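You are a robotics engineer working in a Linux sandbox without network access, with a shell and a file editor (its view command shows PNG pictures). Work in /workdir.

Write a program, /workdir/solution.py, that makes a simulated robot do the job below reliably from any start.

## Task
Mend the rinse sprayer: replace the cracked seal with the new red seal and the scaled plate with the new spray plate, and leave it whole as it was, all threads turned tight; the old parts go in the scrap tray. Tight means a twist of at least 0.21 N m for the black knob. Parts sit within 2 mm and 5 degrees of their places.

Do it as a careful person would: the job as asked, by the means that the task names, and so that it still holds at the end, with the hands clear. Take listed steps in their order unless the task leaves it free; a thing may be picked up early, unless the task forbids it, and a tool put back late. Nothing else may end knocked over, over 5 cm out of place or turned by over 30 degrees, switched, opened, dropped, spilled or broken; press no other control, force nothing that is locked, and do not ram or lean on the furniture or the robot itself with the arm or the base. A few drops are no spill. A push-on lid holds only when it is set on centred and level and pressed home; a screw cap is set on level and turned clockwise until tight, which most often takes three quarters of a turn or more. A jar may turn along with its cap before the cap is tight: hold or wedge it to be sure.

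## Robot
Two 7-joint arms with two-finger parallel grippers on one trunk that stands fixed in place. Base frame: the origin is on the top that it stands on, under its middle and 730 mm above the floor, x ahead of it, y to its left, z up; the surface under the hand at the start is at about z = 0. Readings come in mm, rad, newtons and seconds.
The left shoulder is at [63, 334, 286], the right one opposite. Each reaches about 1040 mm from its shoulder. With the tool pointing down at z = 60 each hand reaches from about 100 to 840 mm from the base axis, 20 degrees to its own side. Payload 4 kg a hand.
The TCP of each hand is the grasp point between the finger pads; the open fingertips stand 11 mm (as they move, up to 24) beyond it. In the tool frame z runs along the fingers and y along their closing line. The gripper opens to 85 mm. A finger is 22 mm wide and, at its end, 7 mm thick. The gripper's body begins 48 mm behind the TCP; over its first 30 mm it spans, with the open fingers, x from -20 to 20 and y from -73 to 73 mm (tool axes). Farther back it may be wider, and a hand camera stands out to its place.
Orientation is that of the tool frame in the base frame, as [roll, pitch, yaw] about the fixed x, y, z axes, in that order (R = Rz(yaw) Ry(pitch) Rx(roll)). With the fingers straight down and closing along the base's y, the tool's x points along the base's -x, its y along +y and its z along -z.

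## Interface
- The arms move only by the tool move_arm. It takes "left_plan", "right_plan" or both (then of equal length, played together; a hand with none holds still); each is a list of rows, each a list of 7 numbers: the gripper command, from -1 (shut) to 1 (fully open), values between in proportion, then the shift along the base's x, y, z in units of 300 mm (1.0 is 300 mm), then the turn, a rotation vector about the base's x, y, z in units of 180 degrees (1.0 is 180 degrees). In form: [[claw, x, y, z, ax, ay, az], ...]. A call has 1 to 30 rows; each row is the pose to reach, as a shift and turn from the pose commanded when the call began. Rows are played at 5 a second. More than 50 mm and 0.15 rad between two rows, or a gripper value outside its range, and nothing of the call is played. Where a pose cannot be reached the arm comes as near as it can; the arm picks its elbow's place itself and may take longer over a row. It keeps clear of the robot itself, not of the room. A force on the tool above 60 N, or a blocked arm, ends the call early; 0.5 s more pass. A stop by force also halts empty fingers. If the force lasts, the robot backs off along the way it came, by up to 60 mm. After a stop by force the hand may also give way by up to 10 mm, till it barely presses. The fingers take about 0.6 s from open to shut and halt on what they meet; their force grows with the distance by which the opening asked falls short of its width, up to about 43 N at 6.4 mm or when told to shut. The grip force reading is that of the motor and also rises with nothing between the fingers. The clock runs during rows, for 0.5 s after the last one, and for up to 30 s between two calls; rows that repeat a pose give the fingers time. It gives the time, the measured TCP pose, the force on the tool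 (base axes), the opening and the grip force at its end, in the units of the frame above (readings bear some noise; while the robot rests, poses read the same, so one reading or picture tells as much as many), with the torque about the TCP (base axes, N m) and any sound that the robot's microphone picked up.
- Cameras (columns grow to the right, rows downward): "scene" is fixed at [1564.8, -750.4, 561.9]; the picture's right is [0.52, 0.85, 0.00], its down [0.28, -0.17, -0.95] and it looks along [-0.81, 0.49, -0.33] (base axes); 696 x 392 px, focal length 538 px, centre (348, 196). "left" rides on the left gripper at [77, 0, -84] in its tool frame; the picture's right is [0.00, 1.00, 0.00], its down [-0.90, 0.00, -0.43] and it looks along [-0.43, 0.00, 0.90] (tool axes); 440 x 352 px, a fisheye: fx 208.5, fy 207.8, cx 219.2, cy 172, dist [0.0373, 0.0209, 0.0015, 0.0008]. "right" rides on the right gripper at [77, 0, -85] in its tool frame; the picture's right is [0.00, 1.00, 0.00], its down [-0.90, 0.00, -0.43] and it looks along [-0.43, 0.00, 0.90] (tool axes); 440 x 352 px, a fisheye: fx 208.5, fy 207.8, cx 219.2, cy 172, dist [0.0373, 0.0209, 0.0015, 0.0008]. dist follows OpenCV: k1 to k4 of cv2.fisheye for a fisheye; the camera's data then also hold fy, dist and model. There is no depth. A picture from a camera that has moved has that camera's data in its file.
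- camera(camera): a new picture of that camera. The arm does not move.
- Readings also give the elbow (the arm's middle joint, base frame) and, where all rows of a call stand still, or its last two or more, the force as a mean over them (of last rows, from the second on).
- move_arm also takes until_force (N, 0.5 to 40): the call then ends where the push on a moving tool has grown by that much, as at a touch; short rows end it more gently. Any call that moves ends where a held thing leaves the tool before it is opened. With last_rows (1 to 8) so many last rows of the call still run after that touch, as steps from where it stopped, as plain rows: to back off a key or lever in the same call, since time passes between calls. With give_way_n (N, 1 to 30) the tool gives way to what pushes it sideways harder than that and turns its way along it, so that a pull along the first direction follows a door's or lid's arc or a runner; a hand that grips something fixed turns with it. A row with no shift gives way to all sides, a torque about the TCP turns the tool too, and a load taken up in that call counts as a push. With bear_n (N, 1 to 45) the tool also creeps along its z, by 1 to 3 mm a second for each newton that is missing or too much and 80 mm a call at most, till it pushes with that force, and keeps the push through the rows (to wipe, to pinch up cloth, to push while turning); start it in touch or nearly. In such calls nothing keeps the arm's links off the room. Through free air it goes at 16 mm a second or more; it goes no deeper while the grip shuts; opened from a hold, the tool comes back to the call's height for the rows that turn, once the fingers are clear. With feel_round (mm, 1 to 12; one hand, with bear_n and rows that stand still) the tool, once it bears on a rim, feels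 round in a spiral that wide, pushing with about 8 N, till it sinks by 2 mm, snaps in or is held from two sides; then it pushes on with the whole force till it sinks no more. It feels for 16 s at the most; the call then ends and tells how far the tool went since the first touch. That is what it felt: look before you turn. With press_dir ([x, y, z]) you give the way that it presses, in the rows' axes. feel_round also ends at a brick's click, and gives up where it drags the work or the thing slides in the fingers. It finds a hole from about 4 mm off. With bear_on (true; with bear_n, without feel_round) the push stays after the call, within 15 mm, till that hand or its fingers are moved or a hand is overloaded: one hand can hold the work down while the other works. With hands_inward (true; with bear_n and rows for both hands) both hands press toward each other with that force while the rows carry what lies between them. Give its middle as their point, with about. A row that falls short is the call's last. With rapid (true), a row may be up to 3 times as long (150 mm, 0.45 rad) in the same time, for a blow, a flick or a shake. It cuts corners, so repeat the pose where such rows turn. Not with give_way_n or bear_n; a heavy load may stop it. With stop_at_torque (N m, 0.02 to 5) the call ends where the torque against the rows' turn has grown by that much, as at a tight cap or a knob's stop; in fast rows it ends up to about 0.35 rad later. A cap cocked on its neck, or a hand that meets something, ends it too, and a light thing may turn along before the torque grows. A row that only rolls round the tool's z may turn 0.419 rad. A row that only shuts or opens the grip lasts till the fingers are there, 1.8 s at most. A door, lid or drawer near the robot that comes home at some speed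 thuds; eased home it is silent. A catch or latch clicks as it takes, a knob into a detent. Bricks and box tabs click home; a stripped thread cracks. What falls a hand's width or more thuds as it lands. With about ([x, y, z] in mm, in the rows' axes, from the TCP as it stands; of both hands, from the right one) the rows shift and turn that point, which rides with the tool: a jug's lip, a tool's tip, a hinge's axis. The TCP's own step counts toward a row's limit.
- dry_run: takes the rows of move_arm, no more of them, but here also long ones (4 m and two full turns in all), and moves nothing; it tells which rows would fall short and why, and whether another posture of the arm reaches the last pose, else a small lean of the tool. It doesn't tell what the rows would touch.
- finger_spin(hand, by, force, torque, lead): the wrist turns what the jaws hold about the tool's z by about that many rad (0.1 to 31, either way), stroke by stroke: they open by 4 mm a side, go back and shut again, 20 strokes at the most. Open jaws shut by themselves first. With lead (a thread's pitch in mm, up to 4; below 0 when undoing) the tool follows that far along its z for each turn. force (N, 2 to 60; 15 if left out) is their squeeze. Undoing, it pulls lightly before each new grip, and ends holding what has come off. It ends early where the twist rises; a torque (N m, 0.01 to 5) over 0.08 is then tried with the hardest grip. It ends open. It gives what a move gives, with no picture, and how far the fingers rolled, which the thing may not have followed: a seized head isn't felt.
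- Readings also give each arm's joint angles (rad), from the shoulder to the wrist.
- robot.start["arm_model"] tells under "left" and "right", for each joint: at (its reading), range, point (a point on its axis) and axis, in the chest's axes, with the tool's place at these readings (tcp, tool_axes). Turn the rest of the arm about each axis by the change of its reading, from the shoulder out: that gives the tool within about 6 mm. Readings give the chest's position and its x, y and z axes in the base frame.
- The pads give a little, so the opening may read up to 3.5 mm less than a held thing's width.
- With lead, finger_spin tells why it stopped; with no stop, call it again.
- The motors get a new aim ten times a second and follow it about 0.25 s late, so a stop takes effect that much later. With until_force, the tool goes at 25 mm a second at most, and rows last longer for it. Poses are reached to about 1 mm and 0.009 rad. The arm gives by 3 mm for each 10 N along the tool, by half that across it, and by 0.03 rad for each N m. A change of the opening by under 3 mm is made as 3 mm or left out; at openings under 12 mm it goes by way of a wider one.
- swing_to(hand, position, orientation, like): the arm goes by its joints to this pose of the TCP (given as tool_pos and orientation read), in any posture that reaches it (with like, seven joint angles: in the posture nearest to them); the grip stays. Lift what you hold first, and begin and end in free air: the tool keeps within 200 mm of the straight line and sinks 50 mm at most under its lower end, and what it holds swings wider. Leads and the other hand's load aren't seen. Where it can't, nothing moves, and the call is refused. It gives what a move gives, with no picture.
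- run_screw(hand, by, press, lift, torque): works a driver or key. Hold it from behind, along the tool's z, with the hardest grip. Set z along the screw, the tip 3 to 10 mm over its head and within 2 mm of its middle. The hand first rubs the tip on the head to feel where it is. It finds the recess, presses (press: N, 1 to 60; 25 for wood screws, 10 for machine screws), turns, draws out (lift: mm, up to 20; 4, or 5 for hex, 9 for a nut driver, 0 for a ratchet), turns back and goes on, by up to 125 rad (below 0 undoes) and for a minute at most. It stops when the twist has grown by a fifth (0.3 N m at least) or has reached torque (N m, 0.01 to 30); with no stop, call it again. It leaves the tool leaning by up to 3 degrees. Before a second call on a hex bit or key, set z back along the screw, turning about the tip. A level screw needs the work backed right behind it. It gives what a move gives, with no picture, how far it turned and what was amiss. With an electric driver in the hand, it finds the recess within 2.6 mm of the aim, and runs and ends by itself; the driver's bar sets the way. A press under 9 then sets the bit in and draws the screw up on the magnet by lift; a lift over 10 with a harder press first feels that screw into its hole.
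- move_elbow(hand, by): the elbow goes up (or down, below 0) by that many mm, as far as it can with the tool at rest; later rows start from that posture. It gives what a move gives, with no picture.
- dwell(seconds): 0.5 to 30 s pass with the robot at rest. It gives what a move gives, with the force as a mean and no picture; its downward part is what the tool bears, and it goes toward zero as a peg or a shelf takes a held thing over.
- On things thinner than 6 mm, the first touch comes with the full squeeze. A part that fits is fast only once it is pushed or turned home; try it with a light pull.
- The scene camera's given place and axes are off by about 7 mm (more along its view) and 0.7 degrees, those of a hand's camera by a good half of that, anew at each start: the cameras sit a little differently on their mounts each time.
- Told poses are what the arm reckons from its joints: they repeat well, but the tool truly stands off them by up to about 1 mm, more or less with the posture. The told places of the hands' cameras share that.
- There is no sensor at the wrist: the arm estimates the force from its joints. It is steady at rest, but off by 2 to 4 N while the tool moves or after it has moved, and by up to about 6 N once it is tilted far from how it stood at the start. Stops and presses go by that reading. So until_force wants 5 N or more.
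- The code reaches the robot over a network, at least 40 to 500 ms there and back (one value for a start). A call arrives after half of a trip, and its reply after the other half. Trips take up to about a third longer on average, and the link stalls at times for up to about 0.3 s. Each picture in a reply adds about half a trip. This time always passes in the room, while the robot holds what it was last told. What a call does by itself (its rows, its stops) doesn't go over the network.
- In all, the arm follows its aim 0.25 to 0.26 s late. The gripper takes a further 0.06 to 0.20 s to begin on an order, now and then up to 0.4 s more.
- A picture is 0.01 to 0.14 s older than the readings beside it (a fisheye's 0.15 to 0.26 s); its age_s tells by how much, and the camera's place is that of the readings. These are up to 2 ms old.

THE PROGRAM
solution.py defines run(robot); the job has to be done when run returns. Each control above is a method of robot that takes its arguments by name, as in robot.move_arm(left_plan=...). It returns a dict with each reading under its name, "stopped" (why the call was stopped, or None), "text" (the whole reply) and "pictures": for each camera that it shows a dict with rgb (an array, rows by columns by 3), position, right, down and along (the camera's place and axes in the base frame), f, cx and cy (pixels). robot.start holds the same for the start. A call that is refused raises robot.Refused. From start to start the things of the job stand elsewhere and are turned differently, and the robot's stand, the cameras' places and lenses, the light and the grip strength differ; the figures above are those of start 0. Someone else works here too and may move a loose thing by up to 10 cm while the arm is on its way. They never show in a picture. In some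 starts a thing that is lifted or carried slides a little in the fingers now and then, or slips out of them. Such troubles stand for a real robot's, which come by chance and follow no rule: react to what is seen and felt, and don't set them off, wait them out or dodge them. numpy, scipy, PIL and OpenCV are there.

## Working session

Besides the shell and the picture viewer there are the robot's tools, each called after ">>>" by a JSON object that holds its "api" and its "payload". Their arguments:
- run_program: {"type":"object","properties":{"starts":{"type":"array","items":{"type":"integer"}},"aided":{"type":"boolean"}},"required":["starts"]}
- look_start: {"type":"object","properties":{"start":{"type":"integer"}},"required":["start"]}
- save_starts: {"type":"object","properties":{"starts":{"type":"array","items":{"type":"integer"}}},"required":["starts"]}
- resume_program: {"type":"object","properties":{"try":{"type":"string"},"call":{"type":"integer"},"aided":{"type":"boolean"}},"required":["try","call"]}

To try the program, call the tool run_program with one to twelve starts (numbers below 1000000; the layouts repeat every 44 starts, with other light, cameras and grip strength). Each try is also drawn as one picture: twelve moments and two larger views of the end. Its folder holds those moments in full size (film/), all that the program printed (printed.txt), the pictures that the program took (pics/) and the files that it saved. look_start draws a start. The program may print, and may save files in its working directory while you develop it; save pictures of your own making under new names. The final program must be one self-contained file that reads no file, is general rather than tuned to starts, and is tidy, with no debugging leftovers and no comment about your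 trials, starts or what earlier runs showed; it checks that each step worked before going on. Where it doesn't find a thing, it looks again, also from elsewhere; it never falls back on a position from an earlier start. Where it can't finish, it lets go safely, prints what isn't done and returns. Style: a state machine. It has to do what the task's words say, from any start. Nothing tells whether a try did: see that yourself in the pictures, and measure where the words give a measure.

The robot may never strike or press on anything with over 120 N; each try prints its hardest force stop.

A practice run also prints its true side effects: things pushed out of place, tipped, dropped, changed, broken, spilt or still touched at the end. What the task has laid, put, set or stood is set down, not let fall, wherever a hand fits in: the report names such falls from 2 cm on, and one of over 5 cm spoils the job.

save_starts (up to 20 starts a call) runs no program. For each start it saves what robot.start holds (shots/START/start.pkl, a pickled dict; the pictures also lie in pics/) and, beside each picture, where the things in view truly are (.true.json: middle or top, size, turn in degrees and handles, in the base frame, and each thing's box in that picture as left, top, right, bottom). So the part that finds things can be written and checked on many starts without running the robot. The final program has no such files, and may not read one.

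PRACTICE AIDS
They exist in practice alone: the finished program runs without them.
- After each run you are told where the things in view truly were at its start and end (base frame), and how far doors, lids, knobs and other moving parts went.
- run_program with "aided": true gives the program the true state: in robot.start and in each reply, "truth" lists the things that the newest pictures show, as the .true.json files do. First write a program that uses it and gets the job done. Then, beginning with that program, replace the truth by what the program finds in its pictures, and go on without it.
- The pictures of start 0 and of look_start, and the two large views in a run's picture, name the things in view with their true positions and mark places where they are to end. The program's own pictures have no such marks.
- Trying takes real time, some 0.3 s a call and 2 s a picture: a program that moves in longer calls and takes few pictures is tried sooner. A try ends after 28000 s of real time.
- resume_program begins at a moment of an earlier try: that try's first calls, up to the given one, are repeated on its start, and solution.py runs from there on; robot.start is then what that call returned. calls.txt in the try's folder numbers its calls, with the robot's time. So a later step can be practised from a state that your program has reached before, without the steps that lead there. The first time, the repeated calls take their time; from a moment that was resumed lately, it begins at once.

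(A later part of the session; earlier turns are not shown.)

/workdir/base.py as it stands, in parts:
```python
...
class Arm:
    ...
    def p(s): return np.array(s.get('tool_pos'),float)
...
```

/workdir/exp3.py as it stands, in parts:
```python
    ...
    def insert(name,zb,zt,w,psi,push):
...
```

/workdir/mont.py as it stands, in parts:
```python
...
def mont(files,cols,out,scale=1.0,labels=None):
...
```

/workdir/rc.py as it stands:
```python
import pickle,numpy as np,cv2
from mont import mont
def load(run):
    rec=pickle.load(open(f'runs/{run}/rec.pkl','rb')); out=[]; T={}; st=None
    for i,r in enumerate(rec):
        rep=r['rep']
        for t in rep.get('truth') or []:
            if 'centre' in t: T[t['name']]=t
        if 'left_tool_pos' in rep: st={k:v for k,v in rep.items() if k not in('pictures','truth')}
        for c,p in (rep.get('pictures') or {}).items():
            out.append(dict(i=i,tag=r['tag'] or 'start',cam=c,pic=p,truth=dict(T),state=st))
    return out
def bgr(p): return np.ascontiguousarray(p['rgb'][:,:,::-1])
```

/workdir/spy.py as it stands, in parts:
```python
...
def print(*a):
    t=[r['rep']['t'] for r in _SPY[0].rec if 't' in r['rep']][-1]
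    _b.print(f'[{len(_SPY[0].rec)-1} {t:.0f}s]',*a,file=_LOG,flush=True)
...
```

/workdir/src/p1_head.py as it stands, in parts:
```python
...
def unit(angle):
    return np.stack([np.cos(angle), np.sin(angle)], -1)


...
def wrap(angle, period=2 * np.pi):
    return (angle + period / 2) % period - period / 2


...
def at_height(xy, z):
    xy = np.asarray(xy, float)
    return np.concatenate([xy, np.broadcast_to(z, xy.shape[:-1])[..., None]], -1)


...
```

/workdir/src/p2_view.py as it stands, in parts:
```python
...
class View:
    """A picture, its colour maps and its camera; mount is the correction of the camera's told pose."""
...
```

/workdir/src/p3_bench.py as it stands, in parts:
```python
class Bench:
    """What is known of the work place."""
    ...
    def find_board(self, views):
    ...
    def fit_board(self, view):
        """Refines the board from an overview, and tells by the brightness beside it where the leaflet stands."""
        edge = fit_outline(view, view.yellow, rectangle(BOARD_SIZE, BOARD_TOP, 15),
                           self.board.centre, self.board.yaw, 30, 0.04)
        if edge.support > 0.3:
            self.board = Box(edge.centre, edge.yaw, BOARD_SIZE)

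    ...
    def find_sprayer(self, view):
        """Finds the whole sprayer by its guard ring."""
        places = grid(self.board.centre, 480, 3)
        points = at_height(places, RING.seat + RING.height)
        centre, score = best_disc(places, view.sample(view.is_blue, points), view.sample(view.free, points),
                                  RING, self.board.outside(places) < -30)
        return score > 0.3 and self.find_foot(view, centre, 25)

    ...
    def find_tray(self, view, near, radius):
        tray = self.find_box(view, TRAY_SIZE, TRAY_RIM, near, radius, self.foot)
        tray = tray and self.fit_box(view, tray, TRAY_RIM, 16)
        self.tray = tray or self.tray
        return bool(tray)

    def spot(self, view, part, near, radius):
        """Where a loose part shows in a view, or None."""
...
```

```bash
cd /workdir && cat exp3.py; cat t_find.py; cat t_cal.py; cat mont.py; cat lg2.sh; ls runs
```

```text
def run(robot):
    T={t['name']:t for t in robot.start['truth'] if 'centre' in t}
    c=np.array(T['rinse sprayer']['centre'][:2])
    h='left' if c[1]>-100 else 'right'; o='right' if h=='left' else 'left'
    a=Arm(robot,h)
    try: job(robot,a,h,o)
    finally: pass
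def job(robot,a,h,o):
    b=Arm(robot,o); sg=1 if o=='left' else -1
    b.go([300,sg*430,400]); a.last=b.last
    def at(n): return np.array(a.truth[n]['centre'][:2])
    c=at('rinse sprayer'); az=a.az(c); HI=205
    a.go([*c,330],az); a.log('high'); a.shot('high'); a.shot('scene','scene')
    for dphi,off,z in [(1.6,77,190),(0.5,0,195),(-0.5,77,280),(-1.6,77,190)]:
        a.go([*(c-off*unit(az+dphi)),z],az+dphi,hold=1); a.log('cal'); a.shot('cal')
    c=at('rinse sprayer')
    a.go([*c,195],az-2.3,w=40); a.go([*c,174],az-2.3,hold=2); a.log('on knob')
    for i in range(12):
        a.shift(w=0); a.roll(4.6,1.25*4.6/6.283,step=0.23); a.log('roll')
        if i>=8:
            z0=a.p[2]
            r=a.shift([0,0,8],step=1,until_force=6); a.log('pull')
            if not r['stopped']: break
        a.shift(w=38); a.roll(-4.6,step=0.23)
    # parking places
    tray=a.truth.get('scrap tray') or [t for t in robot.start['truth'] if t['name']=='scrap tray'][0]
    tc=np.array((tray.get('centre') or tray['top'])[:2]); u=unit(np.radians(tray['yaw'])); v=np.array([-u[1],u[0]])
    bc=tc+300*u
    def spot(taken):
        best=None
        for x in np.arange(-420,421,10):
            for y in np.arange(-130,131,10):
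                p=bc+x*u+y*v
                if np.linalg.norm(p-SHOULDER[h][:2])>660 or np.linalg.norm(p-SHOULDER[h][:2])<330: continue
                if np.linalg.norm(p-c)<150 or (abs((p-tc)@u)<140 and abs((p-tc)@v)<120): continue
                if min(np.linalg.norm(p-q) for q in taken)<105: continue
                s=np.linalg.norm(p-c)+0.3*abs(y)
                if best is None or s<best[0]: best=(s,p)
        return best[1]
    def heading(p):
        away=np.arctan2(*(p-c)[::-1]); z=a.az(p)
        if np.linalg.norm(p-c)>200: return z
        cands=[z+d for d in np.linspace(-2.3,2.3,47)]
        return min(cands,key=lambda x:abs(wrap(x-away))+0.2*abs(x-z))
    def setdown(p,z,w,name,lean=0,psi=None):
        psi=heading(p) if psi is None else psi
        a.go([*p,HI],psi,lean) if not lean else a.go([*(p-80*unit(psi)),HI],psi,lean)
        a.go([*p,z+45],psi,lean); a.shot('held '+name); a.tr(name)
        a.go([*p,z+8],psi,lean,hold=1)
        a.shift([0,0,-14],step=1.2,until_force=6); a.log('set '+name+f' expect {z}')
        a.shift(w=w,hold=1); a.shift([0,0,25]); a.shot('set '+name); a.tr(name)
        a.go([*(p-(80 if lean else 0)*unit(psi)),HI],psi,lean)
    a.shift([0,0,30],step=8)
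    taken=[at('red seal'),at('spray plate')]
    pk=spot(taken); taken.append(pk); pr=spot(taken)
    setdown(pk,174-140+8,44,'black knob')
    def lift_off(name,zb,w,gw):
        c=at('rinse sprayer')
        a.go([*(c-77*unit(az)),HI-15],az,w=w+16); a.shot('top '+name); a.go([*c,HI-15],az,w=w+16,hold=1)
        c=at('rinse sprayer')
        a.go([*c,zb+(1 if w==50 else -1)+tip(w)],az,hold=2); a.log('at '+name)
        a.shift(w=gw,hold=2); a.log('grip')
        a.shift([0,0,12],step=1,until_force=14); a.log('lift')
        if a.last['stopped']: a.shot('stuck'); a.tr(name,'rinse sprayer'); a.shift([0,0,12],step=1,until_force=14); a.log('lift2')
        a.shift([0,0,HI-a.p[2]],step=10); a.shift([0,0,HI-a.p[2]],step=10); a.go([*(c-77*unit(az)),HI]); a.shot('lifted '+name); a.tr(name,'rinse sprayer','cracked seal')
    lift_off('blue guard ring',135,58,36); psi_ring=a.psi
    setdown(pr,8+2+tip(58),74,'blue guard ring'); psi_set=a.psi
    for name,zb,k in [('scaled plate',123,1),('cracked seal',113,-1)]:
        lift_off(name,zb,50,0 if k>0 else 30)
        if a.truth.get('scrap tray'): tc=at('scrap tray')
        sgn=np.sign((SHOULDER[h][:2]-tc)@u)
        p=tc+sgn*(42 if k>0 else 2)*u+k*16*v
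        d=np.linalg.norm(p-SHOULDER[h][:2]); lean=max(0,np.arcsin((d-700)/330))
        psi=a.az(p)
        print('tray',p,d,lean)
        z=12+(2+tip(50))*np.cos(lean)+25*np.sin(lean)
        setdown(p-(tip(50)-3)*np.sin(lean)*unit(psi),z,58,name,lean,psi)
    a.go([*(c-77*unit(az)),HI-15],az); a.shot('top bare')
    def pick(name,w,gw,zt,psi=None):
        p=at(name); psi=heading(p) if psi is None else psi
        a.go([*(p-77*unit(psi)),HI],psi,w=w+18); a.shot('far '+name); p=at(name)
        a.go([*(p-30*unit(psi)),HI],psi); a.go([*(p-30*unit(psi)),72],psi,hold=1); a.shot('near '+name); a.tr(name); p=at(name); a.go([*p,68],psi); p=at(name)
        a.go([*p,zt],psi,hold=2); a.log('at '+name)
        a.shift(w=gw,hold=2); a.log('grip')
        a.shift([0,0,30]); a.shot('held '+name); a.tr(name); a.log('up')
        a.go([*p,HI],psi)
    def insert(name,zb,zt,w,psi,push):
        c=at('rinse sprayer')
        a.go([*(c-77*unit(psi)),HI],psi); a.shot('beside '+name); c=at('rinse sprayer')
        a.go([*c,166+zt],psi,hold=2); a.shot('over '+name); a.tr(name,'rinse sprayer'); a.log('over')
        for i in range(3):
            a.shift([0,0,max(-30,zb+zt-4-a.p[2])],step=1.5,until_force=6); a.log(f'down {name} seat {zb+zt}')
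            if a.last['stopped']: break
        if a.p[2]>zb+zt+12:
            r=a.shift(hold=3,bear_n=10,feel_round=4); a.log('feel'); print({k:v for k,v in r.items() if not k.startswith(('left_','right_','chest')) and k not in('text','truth')})
            for i in range(3):
                a.shift([0,0,max(-30,zb+zt-4-a.p[2])],step=1.5,until_force=6); a.log(f'down {name} seat {zb+zt}')
                if a.last['stopped']: break
        a.shot('touch '+name); a.tr(name,'rinse sprayer')
        if push:
            a.shift([0,0,-14],step=1,until_force=push); a.log('push')
            a.shift(w=w+16,hold=1); a.shift([0,0,HI-15-a.p[2]]); a.go([*(c-77*unit(psi)),HI-15]); a.shot('done '+name); a.tr(name,'rinse sprayer')
            a.go([*c,HI])
    pick('red seal',50,44,8+2+tip(50)); insert('red seal',113,2+tip(50),50,az,20)
    pick('spray plate',50,0,8+2+tip(50)); insert('spray plate',123,2+tip(50),50,az,20)
    pick('blue guard ring',58,50,8+2+tip(58),psi_set); insert('blue guard ring',135,2+tip(58),58,psi_ring,15)
    pick('black knob',28,0,42); insert('black knob',140,34,28,az+2.1,0)
    c=at('rinse sprayer')
    a.shift(w=50); a.shift([0,0,30]); a.log('end')
import sys,time,pickle,json
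exec(''.join(open(f'src/{f}.py').read() for f in('p1_head','p2_view','p3_bench')))
from rc import load
np.set_printoptions(precision=1,suppress=True,linewidth=200,floatmode='fixed',sign='+')
if __name__=='__main__':
  out=[]
  for st in range(44):
    s=pickle.load(open(f'shots/{st}/start.pkl','rb')); T={}
    for c in('scene','left','right'):
        j=json.load(open(f'shots/{st}/pics/000_{c}.true.json')); j=j if isinstance(j,list) else j.get('things') or list(j.values())[0]
        T.update({t['name']:t for t in j})
    t=T['scrap tray']; yaw=np.radians(t['yaw']); c=np.array((t.get('centre') or t['top'])[:2])+300*unit(yaw)
    b=Bench(); t0=time.time(); ok=b.find_board([View(p) for p in s['pictures'].values()])
    out.append(f"{st}:{norm(b.board.centre-c):.0f},{np.degrees(wrap(b.board.yaw-yaw,np.pi)):.0f}" if ok else f'{st}:FAIL')
  print(*out,time.time()-t0)
import sys,time
exec(open('src/p1_head.py').read()+open('src/p2_view.py').read())
from rc import load
np.set_printoptions(precision=2,suppress=True,linewidth=200)
def calib(views,c,yaw,usefoot=True,free=False):
    mount=np.zeros(6)
    for it in range(2):
        obs=[]
        for v in views:
            v.remount(mount)
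            ring=fit_outline(v,v.blue,cylinder(v,29,135,147),c,0,10 if it==0 else 3,0.08)
            foot=fit_outline(v,-v.yellow,rectangle(FOOT_SIZE,FOOT_TOP,6),c,yaw,14 if it==0 else 4,0.06)
            obs.append((v,ring,foot))
        def res(x):
            out=[x[:3]/4*0.5,x[3:6]/0.008*0.5,x[11:]/(3 if free else 0.001)]
            for v,ring,foot in obs:
                v.remount(x[:6])
                d=norm(v.on_level(ring.pixels,ring.heights+x[11])-x[6:8])-29
                s=208/(v.place[2]-147); out.append(d*s-x[9])
                d=Box(x[6:8],x[8],FOOT_SIZE).outside(v.on_level(foot.pixels,foot.heights+x[12]))
                s=208/(v.place[2]-22); out.append((d*s-x[10])*(1 if usefoot else 0.01))
            return np.concatenate(out)
        r=least_squares(res,np.r_[mount,c,yaw,0,0,0,0],loss='soft_l1',f_scale=0.4,x_scale=[1,1,1,.01,.01,.01,1,1,.01,1,1,1,1])
        mount=r.x[:6]; c=r.x[6:8]; yaw=r.x[8]
    return r.x,np.std(r.fun),[(round(a.support,1),round(b.support,1)) for _,a,b in obs]
if __name__=='__main__':
  import pickle; M={}
  for st in [45,48,49,50,52,54,56,58,64,69,73,77]:
    S=load(f'011_start{st}')
    cal=[s for s in S if s['tag'] in('high','cal')]
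    T=cal[0]['truth']['rinse sprayer']; c=np.array(T['centre'][:2])
    views=[View(s['pic']) for s in cal]
    x,sd,sup=calib(views,c,np.radians(T['yaw']),free=len(sys.argv)>1)
    M[st]=x[:6]
    print(st,x[:3],np.degrees(x[3:6]),'err',x[6:8]-c,round(np.degrees(x[8])-T['yaw'],1),'b',x[9:],'sd %.2f'%sd,np.min(sup,0))
  pickle.dump(M,open('mounts.pkl','wb'))
import sys,cv2,numpy as np
def mont(files,cols,out,scale=1.0,labels=None):
    ims=[cv2.imread(f) if isinstance(f,str) else f for f in files]
    ims=[cv2.resize(i,None,fx=scale,fy=scale,interpolation=cv2.INTER_CUBIC if scale>1 else cv2.INTER_AREA) for i in ims]
    h=max(i.shape[0] for i in ims); w=max(i.shape[1] for i in ims)
    rows=(len(ims)+cols-1)//cols
    M=np.zeros((rows*h,cols*w,3),np.uint8)
    for k,i in enumerate(ims):
        r,c=divmod(k,cols); M[r*h:r*h+i.shape[0],c*w:c*w+i.shape[1]]=i
        if labels: cv2.putText(M,str(labels[k]),(c*w+3,r*h+16),cv2.FONT_HERSHEY_SIMPLEX,0.55,(0,255,0),1,cv2.LINE_AA)
    cv2.imwrite(out,M)
if __name__=='__main__':
    out,cols,scale=sys.argv[1],int(sys.argv[2]),float(sys.argv[3])
    mont(sys.argv[4:],cols,out,scale,[f.split('/')[-1][:-4] for f in sys.argv[4:]])
#!/bin/bash
# lg2.sh run from to
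grep -v "roll:\|cal:" runs/$1/log.txt | sed "s/stopped in row/ST/; s/the force on the tool changed.*/F/; s/psi=[^ ]* //; s/ el=[0-9]* q7=[^ ]*//; s/ t=[0-9.]*//; s/blue guard ring/ring/g; s/rinse sprayer/spr/g; s/\.0\b//g; s/'//g; s/, /,/g; s/ Tz=[^ ]*//" | cut -c1-${4:-130} | awk -F'[][ ]' -v a=$2 -v b=$3 '$2>=a && $2<=b'
004_start2
005_start2
006_start15
006_start3
007_start13
007_start2
007_start3
007_start33
007_start39
007_start7
008_start13
008_start15
008_start2
008_start3
009_start7
010_start7
011_start45
011_start48
011_start49
011_start50
011_start52
011_start54
011_start56
011_start58
011_start64
011_start69
011_start73
011_start77
012_start45
012_start49
012_start69
012_start77
```

View /workdir/start0/pics/000_scene.png

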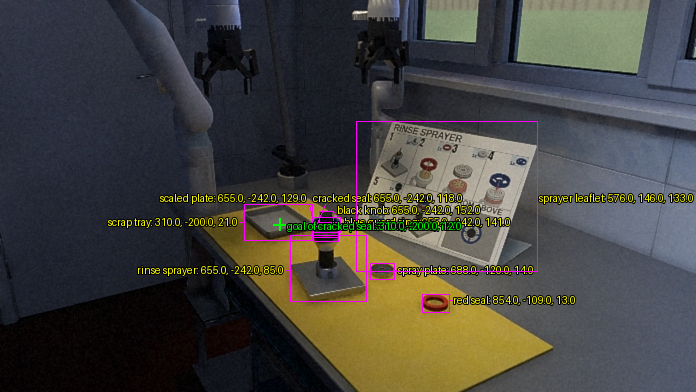

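```bash
cd /workdir && cat > /tmp/m1.py <<'E'
import sys; sys.path.insert(0,'/workdir')
from rc import *
S=load('011_start48')
print([(s['i'],s['tag']) for s in S])
sel=[s for s in S if s['cam']!='scene'][2:]
pick=[s for s in sel if s['tag'] in('high','held black knob','top blue guard ring','top scaled plate','lifted scaled plate','top cracked seal','set cracked seal','top bare','far red seal','near red seal','over red seal','done red seal','near spray plate','done spray plate','near black knob','over black knob')]
mont([bgr(s['pic']) for s in pick],4,'v/a.png',1.0,[s['tag'] for s in pick])
E
python3 /tmp/m1.py | cut -c1-1500
```

```text
[(0, 'start'), (0, 'start'), (0, 'start'), (3, 'high'), (4, 'scene'), (6, 'cal'), (8, 'cal'), (10, 'cal'), (12, 'cal'), (54, 'held black knob'), (59, 'set black knob'), (62, 'top blue guard ring'), (70, 'lifted blue guard ring'), (73, 'held blue guard ring'), (78, 'set blue guard ring'), (81, 'top scaled plate'), (89, 'lifted scaled plate'), (92, 'held scaled plate'), (97, 'set scaled plate'), (100, 'top cracked seal'), (108, 'lifted cracked seal'), (111, 'held cracked seal'), (116, 'set cracked seal'), (119, 'top bare'), (121, 'far red seal'), (124, 'near red seal'), (129, 'held red seal'), (132, 'beside red seal'), (134, 'over red seal'), (137, 'touch red seal'), (142, 'done red seal'), (145, 'far spray plate'), (148, 'near spray plate'), (153, 'held spray plate'), (156, 'beside spray plate'), (158, 'over spray plate'), (161, 'touch spray plate'), (166, 'done spray plate'), (169, 'far blue guard ring'), (172, 'near blue guard ring'), (177, 'held blue guard ring'), (180, 'beside blue guard ring'), (182, 'over blue guard ring'), (185, 'touch blue guard ring'), (190, 'done blue guard ring'), (193, 'far black knob'), (196, 'near black knob'),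 (201, 'held black knob'), (205, 'beside black knob'), (207, 'over black knob'), (209, 'touch black knob')]
```

View /workdir/v/a.png

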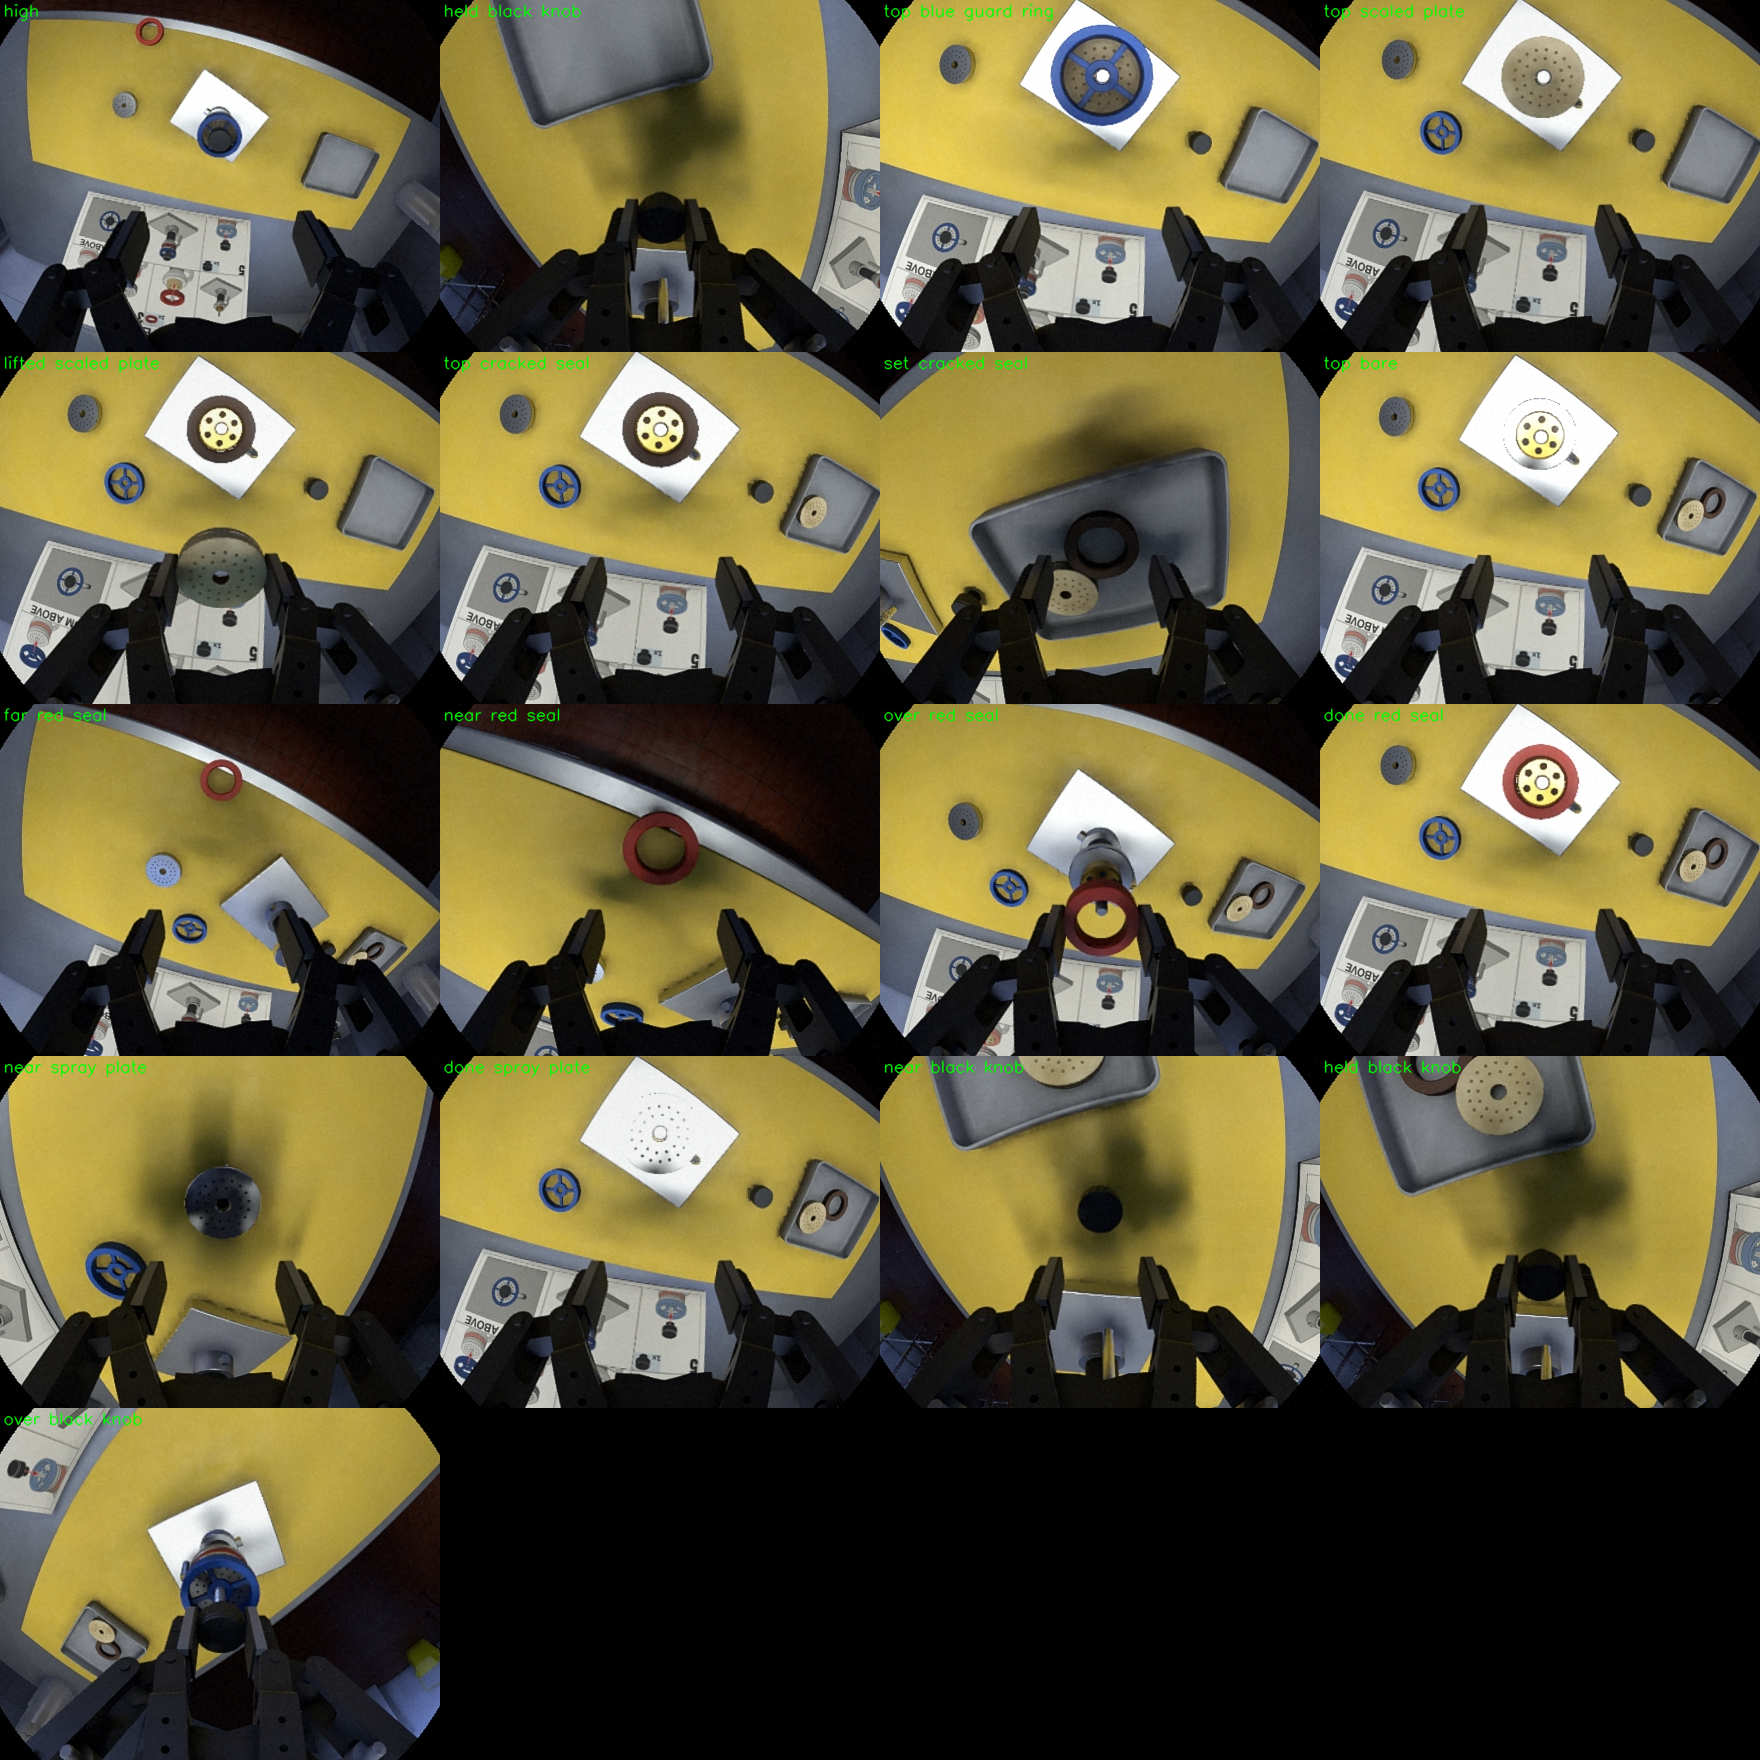

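```bash
cd /workdir && cat > t_b.py <<'E'
import sys,time,pickle,json
exec(''.join(open(f'src/{f}.py').read() for f in('p1_head','p2_view','p3_bench')))
from rc import load
np.set_printoptions(precision=1,suppress=True,linewidth=200,floatmode='fixed',sign='+')
M=pickle.load(open('mounts.pkl','rb'))
N={p.name:p for p in(KNOB,RING,OLD_PLATE,OLD_SEAL,NEW_SEAL,NEW_PLATE)}
def xy(T,n): return np.array(T[n]['centre'][:2])
if __name__=='__main__':
  for st in M:
    S=load(f'011_start{st}'); b=Bench(); t0=time.time()
    hi=[s for s in S if s['tag']=='high'][0]; T=S[-1]['truth']; T0=hi['truth']
    v=View(hi['pic'])
    b.find_board([View(s['pic']) for s in S[:3]]+[v]); b.fit_board(v)
    yaw=np.radians(T['scrap tray']['yaw']); c=xy(T,'scrap tray')+300*unit(yaw)
    o=[st,'board',b.board.centre-c,'%.1f'%np.degrees(wrap(b.board.yaw-yaw,np.pi))]
    ok=b.find_sprayer(v); o+=['spr',b.foot.centre-xy(T0,'rinse sprayer'),'%.1f'%np.degrees(wrap(b.foot.yaw-np.radians(T0['rinse sprayer']['yaw']),np.pi))] if ok else ['NOSPR']
    v=View(hi['pic'],M[st])
    ok=b.find_tray(v,b.board.centre,460); o+=['tray',b.tray.centre-xy(T,'scrap tray')] if ok else ['NOTRAY']
    if ok:
      for p in(NEW_SEAL,NEW_PLATE):
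        q=b.spot(v,p,b.board.centre,480); o+=[p.name[:3],q-xy(T0,p.name) if q is not None else None,'%.2f'%b.score]
        if q is not None: b.lying[p]=at_height(q,8)
    print(*o,'%.1fs'%(time.time()-t0))
E
python3 t_b.py 2>&1 | cut -c1-200
```

```text
45 board [+0.7 +2.2] -0.5 spr [+3.3 +3.3] -0.4 NOTRAY 1.3s
48 board [+0.0 +2.5] 0.6 spr [+4.3 -1.4] 0.2 tray [+1.8 +1.4] red [-1.2 -1.1] 0.92 spr [+0.8 -2.1] 0.99 2.1s
49 board [-5.0 -1.3] -0.4 spr [-4.7 -1.3] -0.7 tray [-0.9 +3.7] red [-4.0 -2.3] 0.85 spr [-1.0 -0.3] 0.97 2.0s
50 board [-233.1   +5.2] -0.7 spr [+6.3 +2.6] -1.1 NOTRAY 1.3s
52 board [-5.4 +2.4] 0.0 spr [-3.7 +2.6] -0.0 tray [+0.5 +2.2] red [-0.4 -2.6] 0.97 spr None 0.19 1.9s
54 board [-5.0 -3.3] 0.2 spr [-2.9 -2.9] 0.3 NOTRAY 1.3s
56 board [-1.9 +8.7] -0.7 spr [+2.6 +5.5] -0.4 tray [-1.0 +6.8] red [-0.9 -0.3] 0.98 spr [-0.9 -1.3] 0.99 1.9s
Traceback (most recent call last):
  File "/workdir/t_b.py", line 21, in <module>
    q=b.spot(v,p,b.board.centre,480); o+=[p.name[:3],q-xy(T0,p.name) if q is not None else None,'%.2f'%b.score]
  File "<string>", line 395, in spot
  File "<string>", line 347, in hidden
AttributeError: 'NoneType' object has no attribute 'centre'
```

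```bash
cd /workdir && cat > /tmp/m1.py <<'E'
import sys; sys.path.insert(0,'/workdir')
from rc import *
ims=[];lab=[]
for st in [45,48,49,50,52,54,56,58,64,69,73,77]:
    S=load(f'011_start{st}')
    s=[s for s in S if s['tag']=='high'][0]; ims.append(bgr(s['pic'])); lab.append(st)
mont(ims,4,'v/a.png',1.0,lab)
E
python3 /tmp/m1.py | cut -c1-1500
```

```text
(no output)
```

View /workdir/v/a.png

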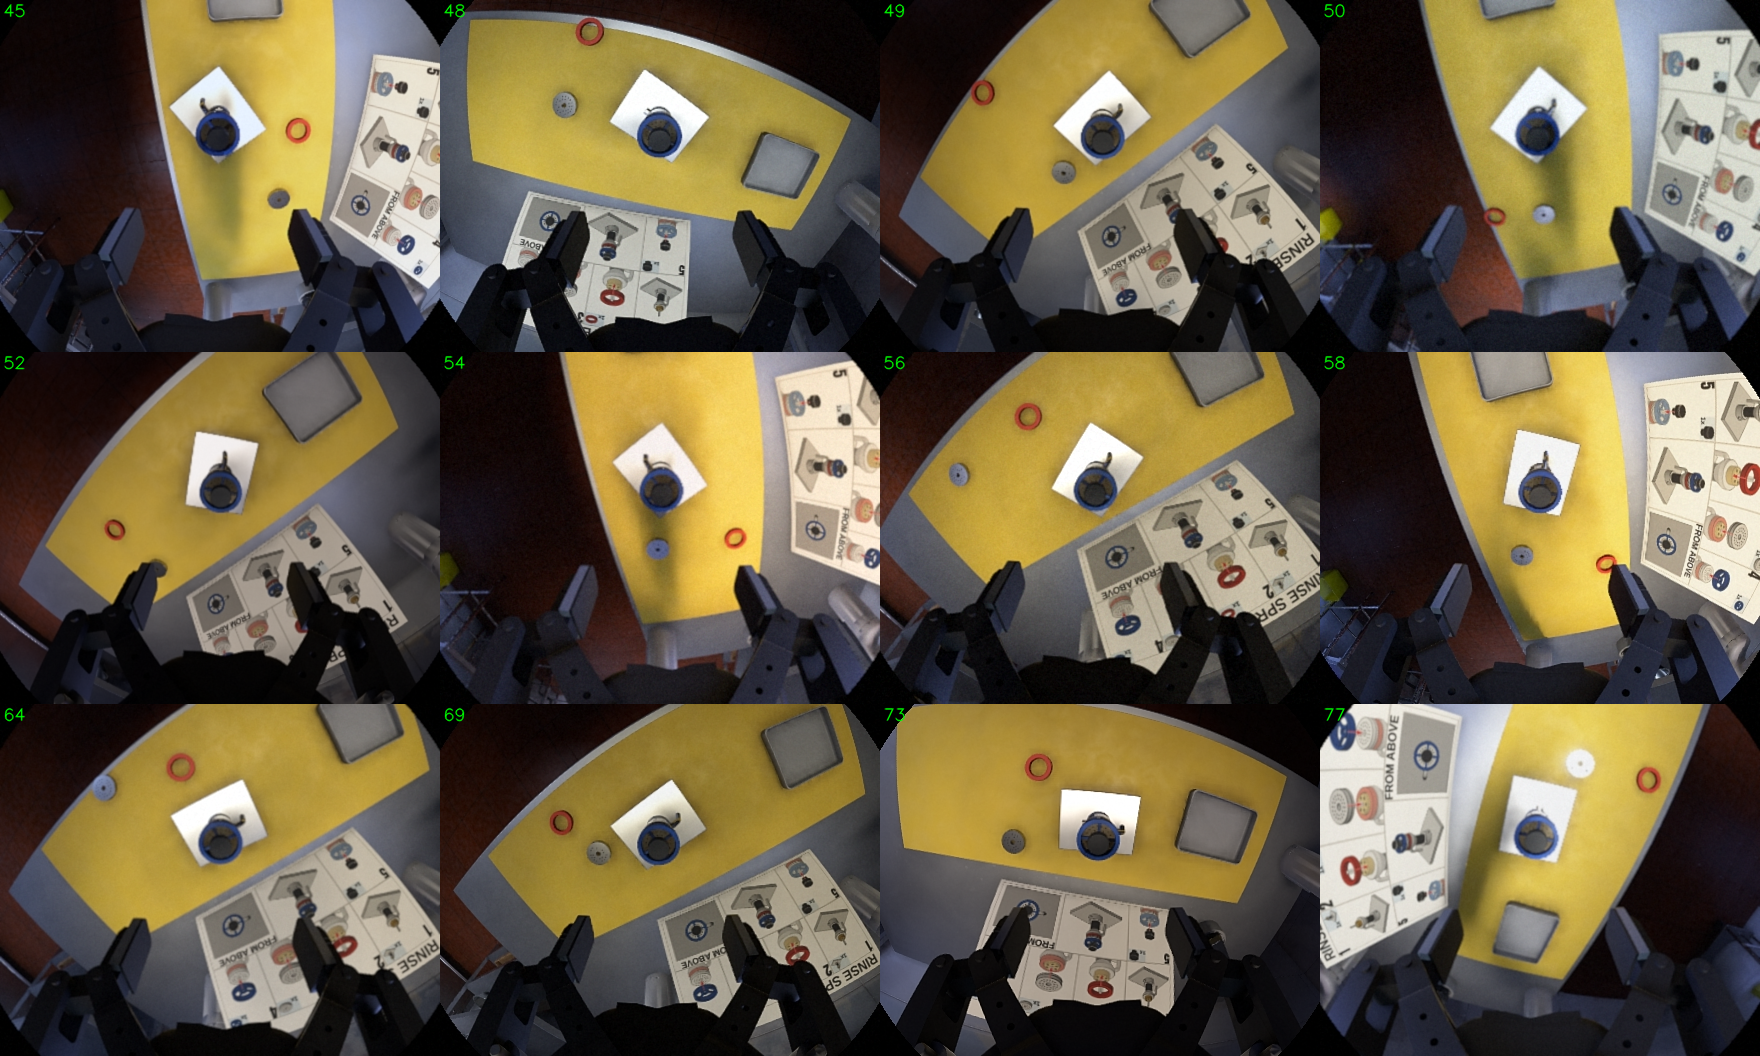

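```bash
cd /workdir && cat exp2.py | cut -c1-220; for r in 009_start7 010_start7; do echo == $r; cut -c1-230 runs/$r/printed.txt | tail -22; done; ls runs/010_start7
```

```text
import builtins
LOG=open('log.txt','w')
def print(*a): builtins.print(*a,file=LOG,flush=True)
def run(robot):
    a=Arm(robot,'left'); a.w=60
    a.shot(); n='cracked seal'
    def rep():
        t=a.truth[n]; w=a.get('grip_width')
        return f"[{t['centre'][2]+5-(a.p[2]-tip(w)):.1f} t{t['tilt']} w{w} f{a.get('gripper_force')}{' L' if a.last['stopped'] else ''}]"
    p0=a.p; p0[2]=113.8+tip(50); a.go(p0,hold=1)
    for rep_ in range(2):
      for gw in [49,45,39,30,0]:
        for step in [2,12]:
            a.shift(w=gw,hold=1); s=rep()
            a.shift([0,0,38],step=12)
            a.shift([0,0,18],step=step,hold=1); s+=rep()
            if a.last['stopped']: a.shift([0,0,p0[2]+56-a.p[2]],step=step,hold=1); s+=rep()
            print(gw,step,s)
            a.go([p0[0],p0[1],p0[2]+12],step=12)
            a.shift([0,0,-14],step=2.5,until_force=6)
            a.shift(w=60); a.go(p0,hold=1)
== 009_start7
== 010_start7
calls.txt
film
film.png
log.txt
pics
printed.txt
solution.py
```

```bash
cd /workdir && cat an3.py | cut -c1-200; python3 an3.py | cut -c1-260 | head -30
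```

```text
import pickle,sys,numpy as np
from scipy.spatial.transform import Rotation as Rot
parts=['red seal','spray plate','blue guard ring','black knob','scaled plate','cracked seal']
for s in sys.argv[1:]:
    rec=pickle.load(open(f'runs/{s}/rec.pkl','rb')); prev={}; out=[]
    for i,r in enumerate(rec):
        rep=r['rep']
        if 'left_tool_pos' not in rep: continue
        for t in rep.get('truth') or []:
            if t['name'] in parts and 'centre' in t:
                for h in('left','right'):
                    R=Rot.from_euler('xyz',rep[h+'_orientation']).as_matrix()
                    d=R.T@(np.array(t['centre'])-rep[h+'_tool_pos']); k=(t['name'],h)
                    held=np.linalg.norm(d)<45 and rep[h+'_gripper_force']>0.9
                    if k in prev and prev[k][0]>=i-2:
                        dd=d-prev[k][1]
                        if held and (np.linalg.norm(dd)>1.9 or abs(t['tilt']-prev[k][2])>3 and R[2,2]<-0.999): out.append(f"{i} {t['name'].split()[-2][:3]}{t['name'].split()[-1][:2]} d={np.round(dd).a
                    if held: prev[k]=(i,d,t['tilt'])
                    else: prev.pop(k,None)
    print(s,'|'.join(out))
```

```bash
cd /workdir && python3 an3.py $(ls runs | grep -E '^01[12]') | cut -c1-300 | head -30; grep -il "spin" runs/*/solution.py runs/*/calls.txt | head; grep -n "spin" exp1.py | cut -c1-250
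```

```text
011_start45 66 scapl d=[0, 0, 12] tilt 0>0 z166|67 guari d=[0, 0, 4] tilt 1>0 z205|85 crase d=[0, 0, 11] tilt 0>0 z157|105 crase d=[0, 0, 3] tilt 0>0 z205|161 redse d=[0, 0, -12] tilt 0>0 z147|184 guari d=[1, -1, -2] tilt 0>4 z158|187 guari d=[0, 0, 0] tilt 4>0 z156
011_start48 66 scapl d=[0, 0, 12] tilt 0>0 z165|67 guari d=[0, 0, 5] tilt 1>1 z204|85 crase d=[0, 0, 11] tilt 0>0 z157|105 crase d=[0, 1, 3] tilt 0>0 z205|160 redse d=[0, 0, -13] tilt 0>0 z146
011_start49 16 guari d=[0, 2, 1] tilt 0>0 z175|16 blakn d=[0, 2, 0] tilt 0>0 z175|20 guari d=[0, 2, 1] tilt 0>0 z176|20 blakn d=[0, 2, 0] tilt 0>0 z176|24 guari d=[0, 2, 1] tilt 0>0 z177|24 blakn d=[0, 2, 0] tilt 0>0 z177|28 guari d=[1, 2, 1] tilt 0>0 z177|28 blakn d=[1, 2, 0] tilt 0>0 z177|32 guari
011_start50 16 guari d=[-2, 0, 1] tilt 0>0 z176|16 blakn d=[-2, 1, 0] tilt 0>0 z176|20 guari d=[-2, -1, 1] tilt 0>0 z177|20 blakn d=[-2, -1, 0] tilt 0>0 z177|24 guari d=[-3, -1, 1] tilt 0>0 z178|24 blakn d=[-3, -1, 0] tilt 0>0 z178|28 guari d=[-2, -1, 1] tilt 0>0 z179|32 guari d=[-2, -1, 1] tilt 0>0
011_start52 20 guari d=[-2, 1, 2] tilt 0>0 z176|24 guari d=[-2, 1, 1] tilt 0>0 z177|24 blakn d=[-2, 1, 0] tilt 0>0 z177|36 guari d=[-1, 1, 1] tilt 0>0 z179|44 guari d=[-1, 1, 1] tilt 0>0 z182|48 blakn d=[-1, 1, 1] tilt 0>0 z182|65 scapl d=[0, 0, 12] tilt 0>0 z166|66 guari d=[0, -1, 4] tilt 1>1 z202|
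011_start54 20 guari d=[-1, -1, 1] tilt 0>0 z177|51 blakn d=[0, 2, -1] tilt 1>0 z204|65 scapl d=[0, 0, 12] tilt 0>0 z166|66 guari d=[0, 0, 4] tilt 1>1 z205|84 crase d=[0, -1, 12] tilt 0>0 z157|104 crase d=[-1, 0, 4] tilt 0>0 z205|183 guari d=[0, 1, -2] tilt 0>0 z157
011_start56 65 scapl d=[0, 0, 12] tilt 0>0 z166|66 guari d=[-1, 0, 12] tilt 0>1 z208|84 guari d=[-4, 6, 4] tilt 65>46 z157|84 crase d=[0, 0, 12] tilt 0>0 z157|85 guari d=[1, 1, 3] tilt 46>39 z205|104 crase d=[0, 1, 3] tilt 0>0 z205|175 guari d=[1, 1, 7] tilt 0>0 z52|175 scapl d=[1, 5, 7] tilt 0>0 z5
011_start58 20 blakn d=[-1, 2, 0] tilt 0>0 z176|24 guari d=[1, 2, 1] tilt 0>0 z177|24 blakn d=[0, 3, 0] tilt 0>0 z177|28 guari d=[0, 3, 1] tilt 0>0 z178|28 blakn d=[0, 3, 0] tilt 0>0 z178|32 guari d=[0, 3, 1] tilt 0>0 z180|32 blakn d=[0, 2, 0] tilt 0>0 z180|36 guari d=[0, 2, 1] tilt 0>0 z180|36 blak
011_start64 65 scapl d=[0, 0, 12] tilt 0>0 z166|66 guari d=[-1, 0, 3] tilt 1>0 z202|84 crase d=[0, 0, 11] tilt 0>0 z157|104 crase d=[-1, -1, 3] tilt 0>0 z206|159 redse d=[0, 0, -14] tilt 0>0 z146|182 guari d=[0, 0, -3] tilt 0>7 z158
011_start69 65 scapl d=[0, 0, 11] tilt 0>0 z165|66 guari d=[0, -1, 5] tilt 1>1 z206|84 crase d=[0, 0, 11] tilt 0>0 z157|104 crase d=[0, 1, 3] tilt 0>0 z205|159 redse d=[0, 0, -13] tilt 0>0 z147
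011_start73 16 guari d=[0, 2, 1] tilt 0>0 z174|16 blakn d=[0, 2, 0] tilt 0>0 z174|51 blakn d=[1, -3, 0] tilt 0>0 z204|65 scapl d=[-1, 0, 12] tilt 0>0 z165|66 guari d=[1, 0, 3] tilt 0>0 z205|67 guari d=[0, 1, 2] tilt 0>1 z204|70 guari d=[-2, -1, 0] tilt 1>1 z205|84 crase d=[0, 0, 12] tilt 0>0 z157|10
011_start77 66 scapl d=[0, 0, 12] tilt 0>0 z166|67 guari d=[1, -1, 4] tilt 1>1 z210|85 crase d=[-1, 0, 11] tilt 0>0 z157|105 crase d=[0, 1, 3] tilt 0>0 z206|160 redse d=[0, 0, -13] tilt 0>0 z146
012_start45 98 guari d=[0, 0, 3] tilt 0>6 z205|102 guari d=[1, 0, -3] tilt 6>0 z39|115 guari d=[-1, 0, 2] tilt 1>4 z206|152 guari d=[0, 0, 2] tilt 0>4 z204|170 guari d=[-1, -1, 3] tilt 0>2 z205
012_start49 8 guari d=[0, 2, 1] tilt 0>0 z175|8 blakn d=[0, 2, 0] tilt 0>0 z175|12 guari d=[0, 2, 0] tilt 0>0 z176|12 blakn d=[0, 2, -1] tilt 0>0 z176|16 guari d=[1, 2, 1] tilt 0>0 z177|16 blakn d=[1, 2, 0] tilt 0>0 z177|20 guari d=[1, 2, 1] tilt 0>0 z178|20 blakn d=[1, 2, 0] tilt 0>0 z178|24 guari 
012_start69 
012_start77 62 guari d=[-1, -1, 3] tilt 0>6 z204|66 guari d=[1, 0, -2] tilt 6>0 z39|136 guari d=[-1, -1, 3] tilt 0>6 z205|140 guari d=[0, 1, -2] tilt 5>0 z39|192 guari d=[1, 0, 3] tilt 1>1 z204
runs/005_start2/solution.py
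runs/007_start13/solution.py
runs/007_start2/solution.py
runs/007_start3/solution.py
runs/007_start33/solution.py
runs/007_start39/solution.py
runs/007_start7/solution.py
runs/008_start13/solution.py
runs/008_start15/solution.py
runs/008_start2/solution.py
120:        r=a.note(robot.finger_spin(hand=h,by=1.5,force=40,lead=1.25,torque=tq)); a.log('spin'); print({k:v for k,v in r.items() if not k.startswith(('left_','right_','chest')) and k not in('text','truth')})
```

```bash
cd /workdir && sed -n 100,125p exp1.py | cut -c1-230; for r in 007_start13 008_start2 008_start15; do echo == $r; cat runs/$r/printed.txt runs/$r/log.txt 2>/dev/null | grep -iE "spin|rolled|turned|screw|tight" | tail -9 | cut -c1-250; done
```

```text
        a.shot('touch '+name); a.tr(name,'rinse sprayer')
        if push:
            a.shift([0,0,-14],step=1,until_force=push); a.log('push')
            a.shift(w=w+16,hold=1); a.shift([0,0,HI-15-a.p[2]]); a.shot('done '+name); a.tr(name,'rinse sprayer')
            a.go([*c,HI])
    pick('red seal',50,47,8+2+tip(50)); insert('red seal',113,2+tip(50),50,az,20)
    pick('spray plate',50,42,8+2+tip(50)); insert('spray plate',123,2+tip(50),50,az,20)
    pick('blue guard ring',58,50,8+2+tip(58),psi_set); insert('blue guard ring',135,2+tip(58),58,psi_ring,15)
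    pick('black knob',28,20,42); insert('black knob',140,34,28,az+2.1,0)
    c=at('rinse sprayer')
    a.shift([0,0,-1])
    for i in range(14):
        if i: a.shift(w=20)
        a.log('pre')
        r=a.roll(-4.2,-1.25*4.2/6.283,step=0.2 if i>=8 else 0.41,stop_at_torque=0.2); a.log('tighten')
        if i%2==0 or r['stopped']: a.shot('tighten'); a.tr('black knob','rinse sprayer','blue guard ring')
        if r['stopped'] and i>5: break
        a.shift(w=38); a.roll(az+2.1-a.psi)
    a.shift(w=38); a.roll(az+0.8-a.psi)
    for tq in [0.25,0.35]:
        r=a.note(robot.finger_spin(hand=h,by=1.5,force=40,lead=1.25,torque=tq)); a.log('spin'); print({k:v for k,v in r.items() if not k.startswith(('left_','right_','chest')) and k not in('text','truth')})
        a.shot('tight'); a.tr('black knob','rinse sprayer','blue guard ring')
    a.shift(w=60); a.shift([0,0,40]); a.shot('end')
== 007_start13
tighten: t=405.6 p=[601.3, 206.0, 176.1] psi=-2.330 F=[-0.6, -0.2, -0.2] Tz=-0.01 w=27.6 gf=23.2 el=531 q7=1.53 
tighten: t=416.1 p=[601.4, 206.5, 175.2] psi=-2.327 F=[0.5, 0.4, -0.3] Tz=0.04 w=27.2 gf=22.6 el=526 q7=1.51 
tighten: t=430.3 p=[601.3, 206.4, 174.6] psi=-2.320 F=[-0.5, 0.3, 0.1] Tz=-0.11 w=27.6 gf=22.8 el=529 q7=1.51 
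tighten: t=442.7 p=[601.1, 206.0, 173.5] psi=-2.323 F=[0.3, 1.0, -0.4] Tz=-0.03 w=27.6 gf=22.5 el=607 q7=2.25 
tighten: t=450.9 p=[601.2, 206.2, 173.8] psi=1.791 F=[0.0, 0.6, -0.3] Tz=-0.15 w=27.2 gf=22.7 el=513 q7=-1.37 stopped in row 2 (left hand): the torque grew by the amount asked; the commanded pose is now the measured one
spin: t=468.0 p=[601.8, 206.5, 174.0] psi=0.485 F=[0.7, 0.4, -1.0] Tz=0.03 w=41.6 gf=0.1 el=604 q7=-0.50 the twist at the wrist rose to the torque asked for
{'stopped': 'the twist at the wrist rose to the torque asked for', 't': 468.0, 'fingers rolled': 0.489, 'strokes': 2, 'pictures': {}}
spin: t=481.7 p=[602.0, 206.3, 174.0] psi=0.080 F=[0.2, -0.6, -0.8] Tz=-0.13 w=41.6 gf=0.0 el=607 q7=-0.16 the twist at the wrist rose to the torque asked for
{'stopped': 'the twist at the wrist rose to the torque asked for', 't': 481.7, 'fingers rolled': 0.14, 'strokes': 2, 'pictures': {}}
== 008_start2
== 008_start15
```

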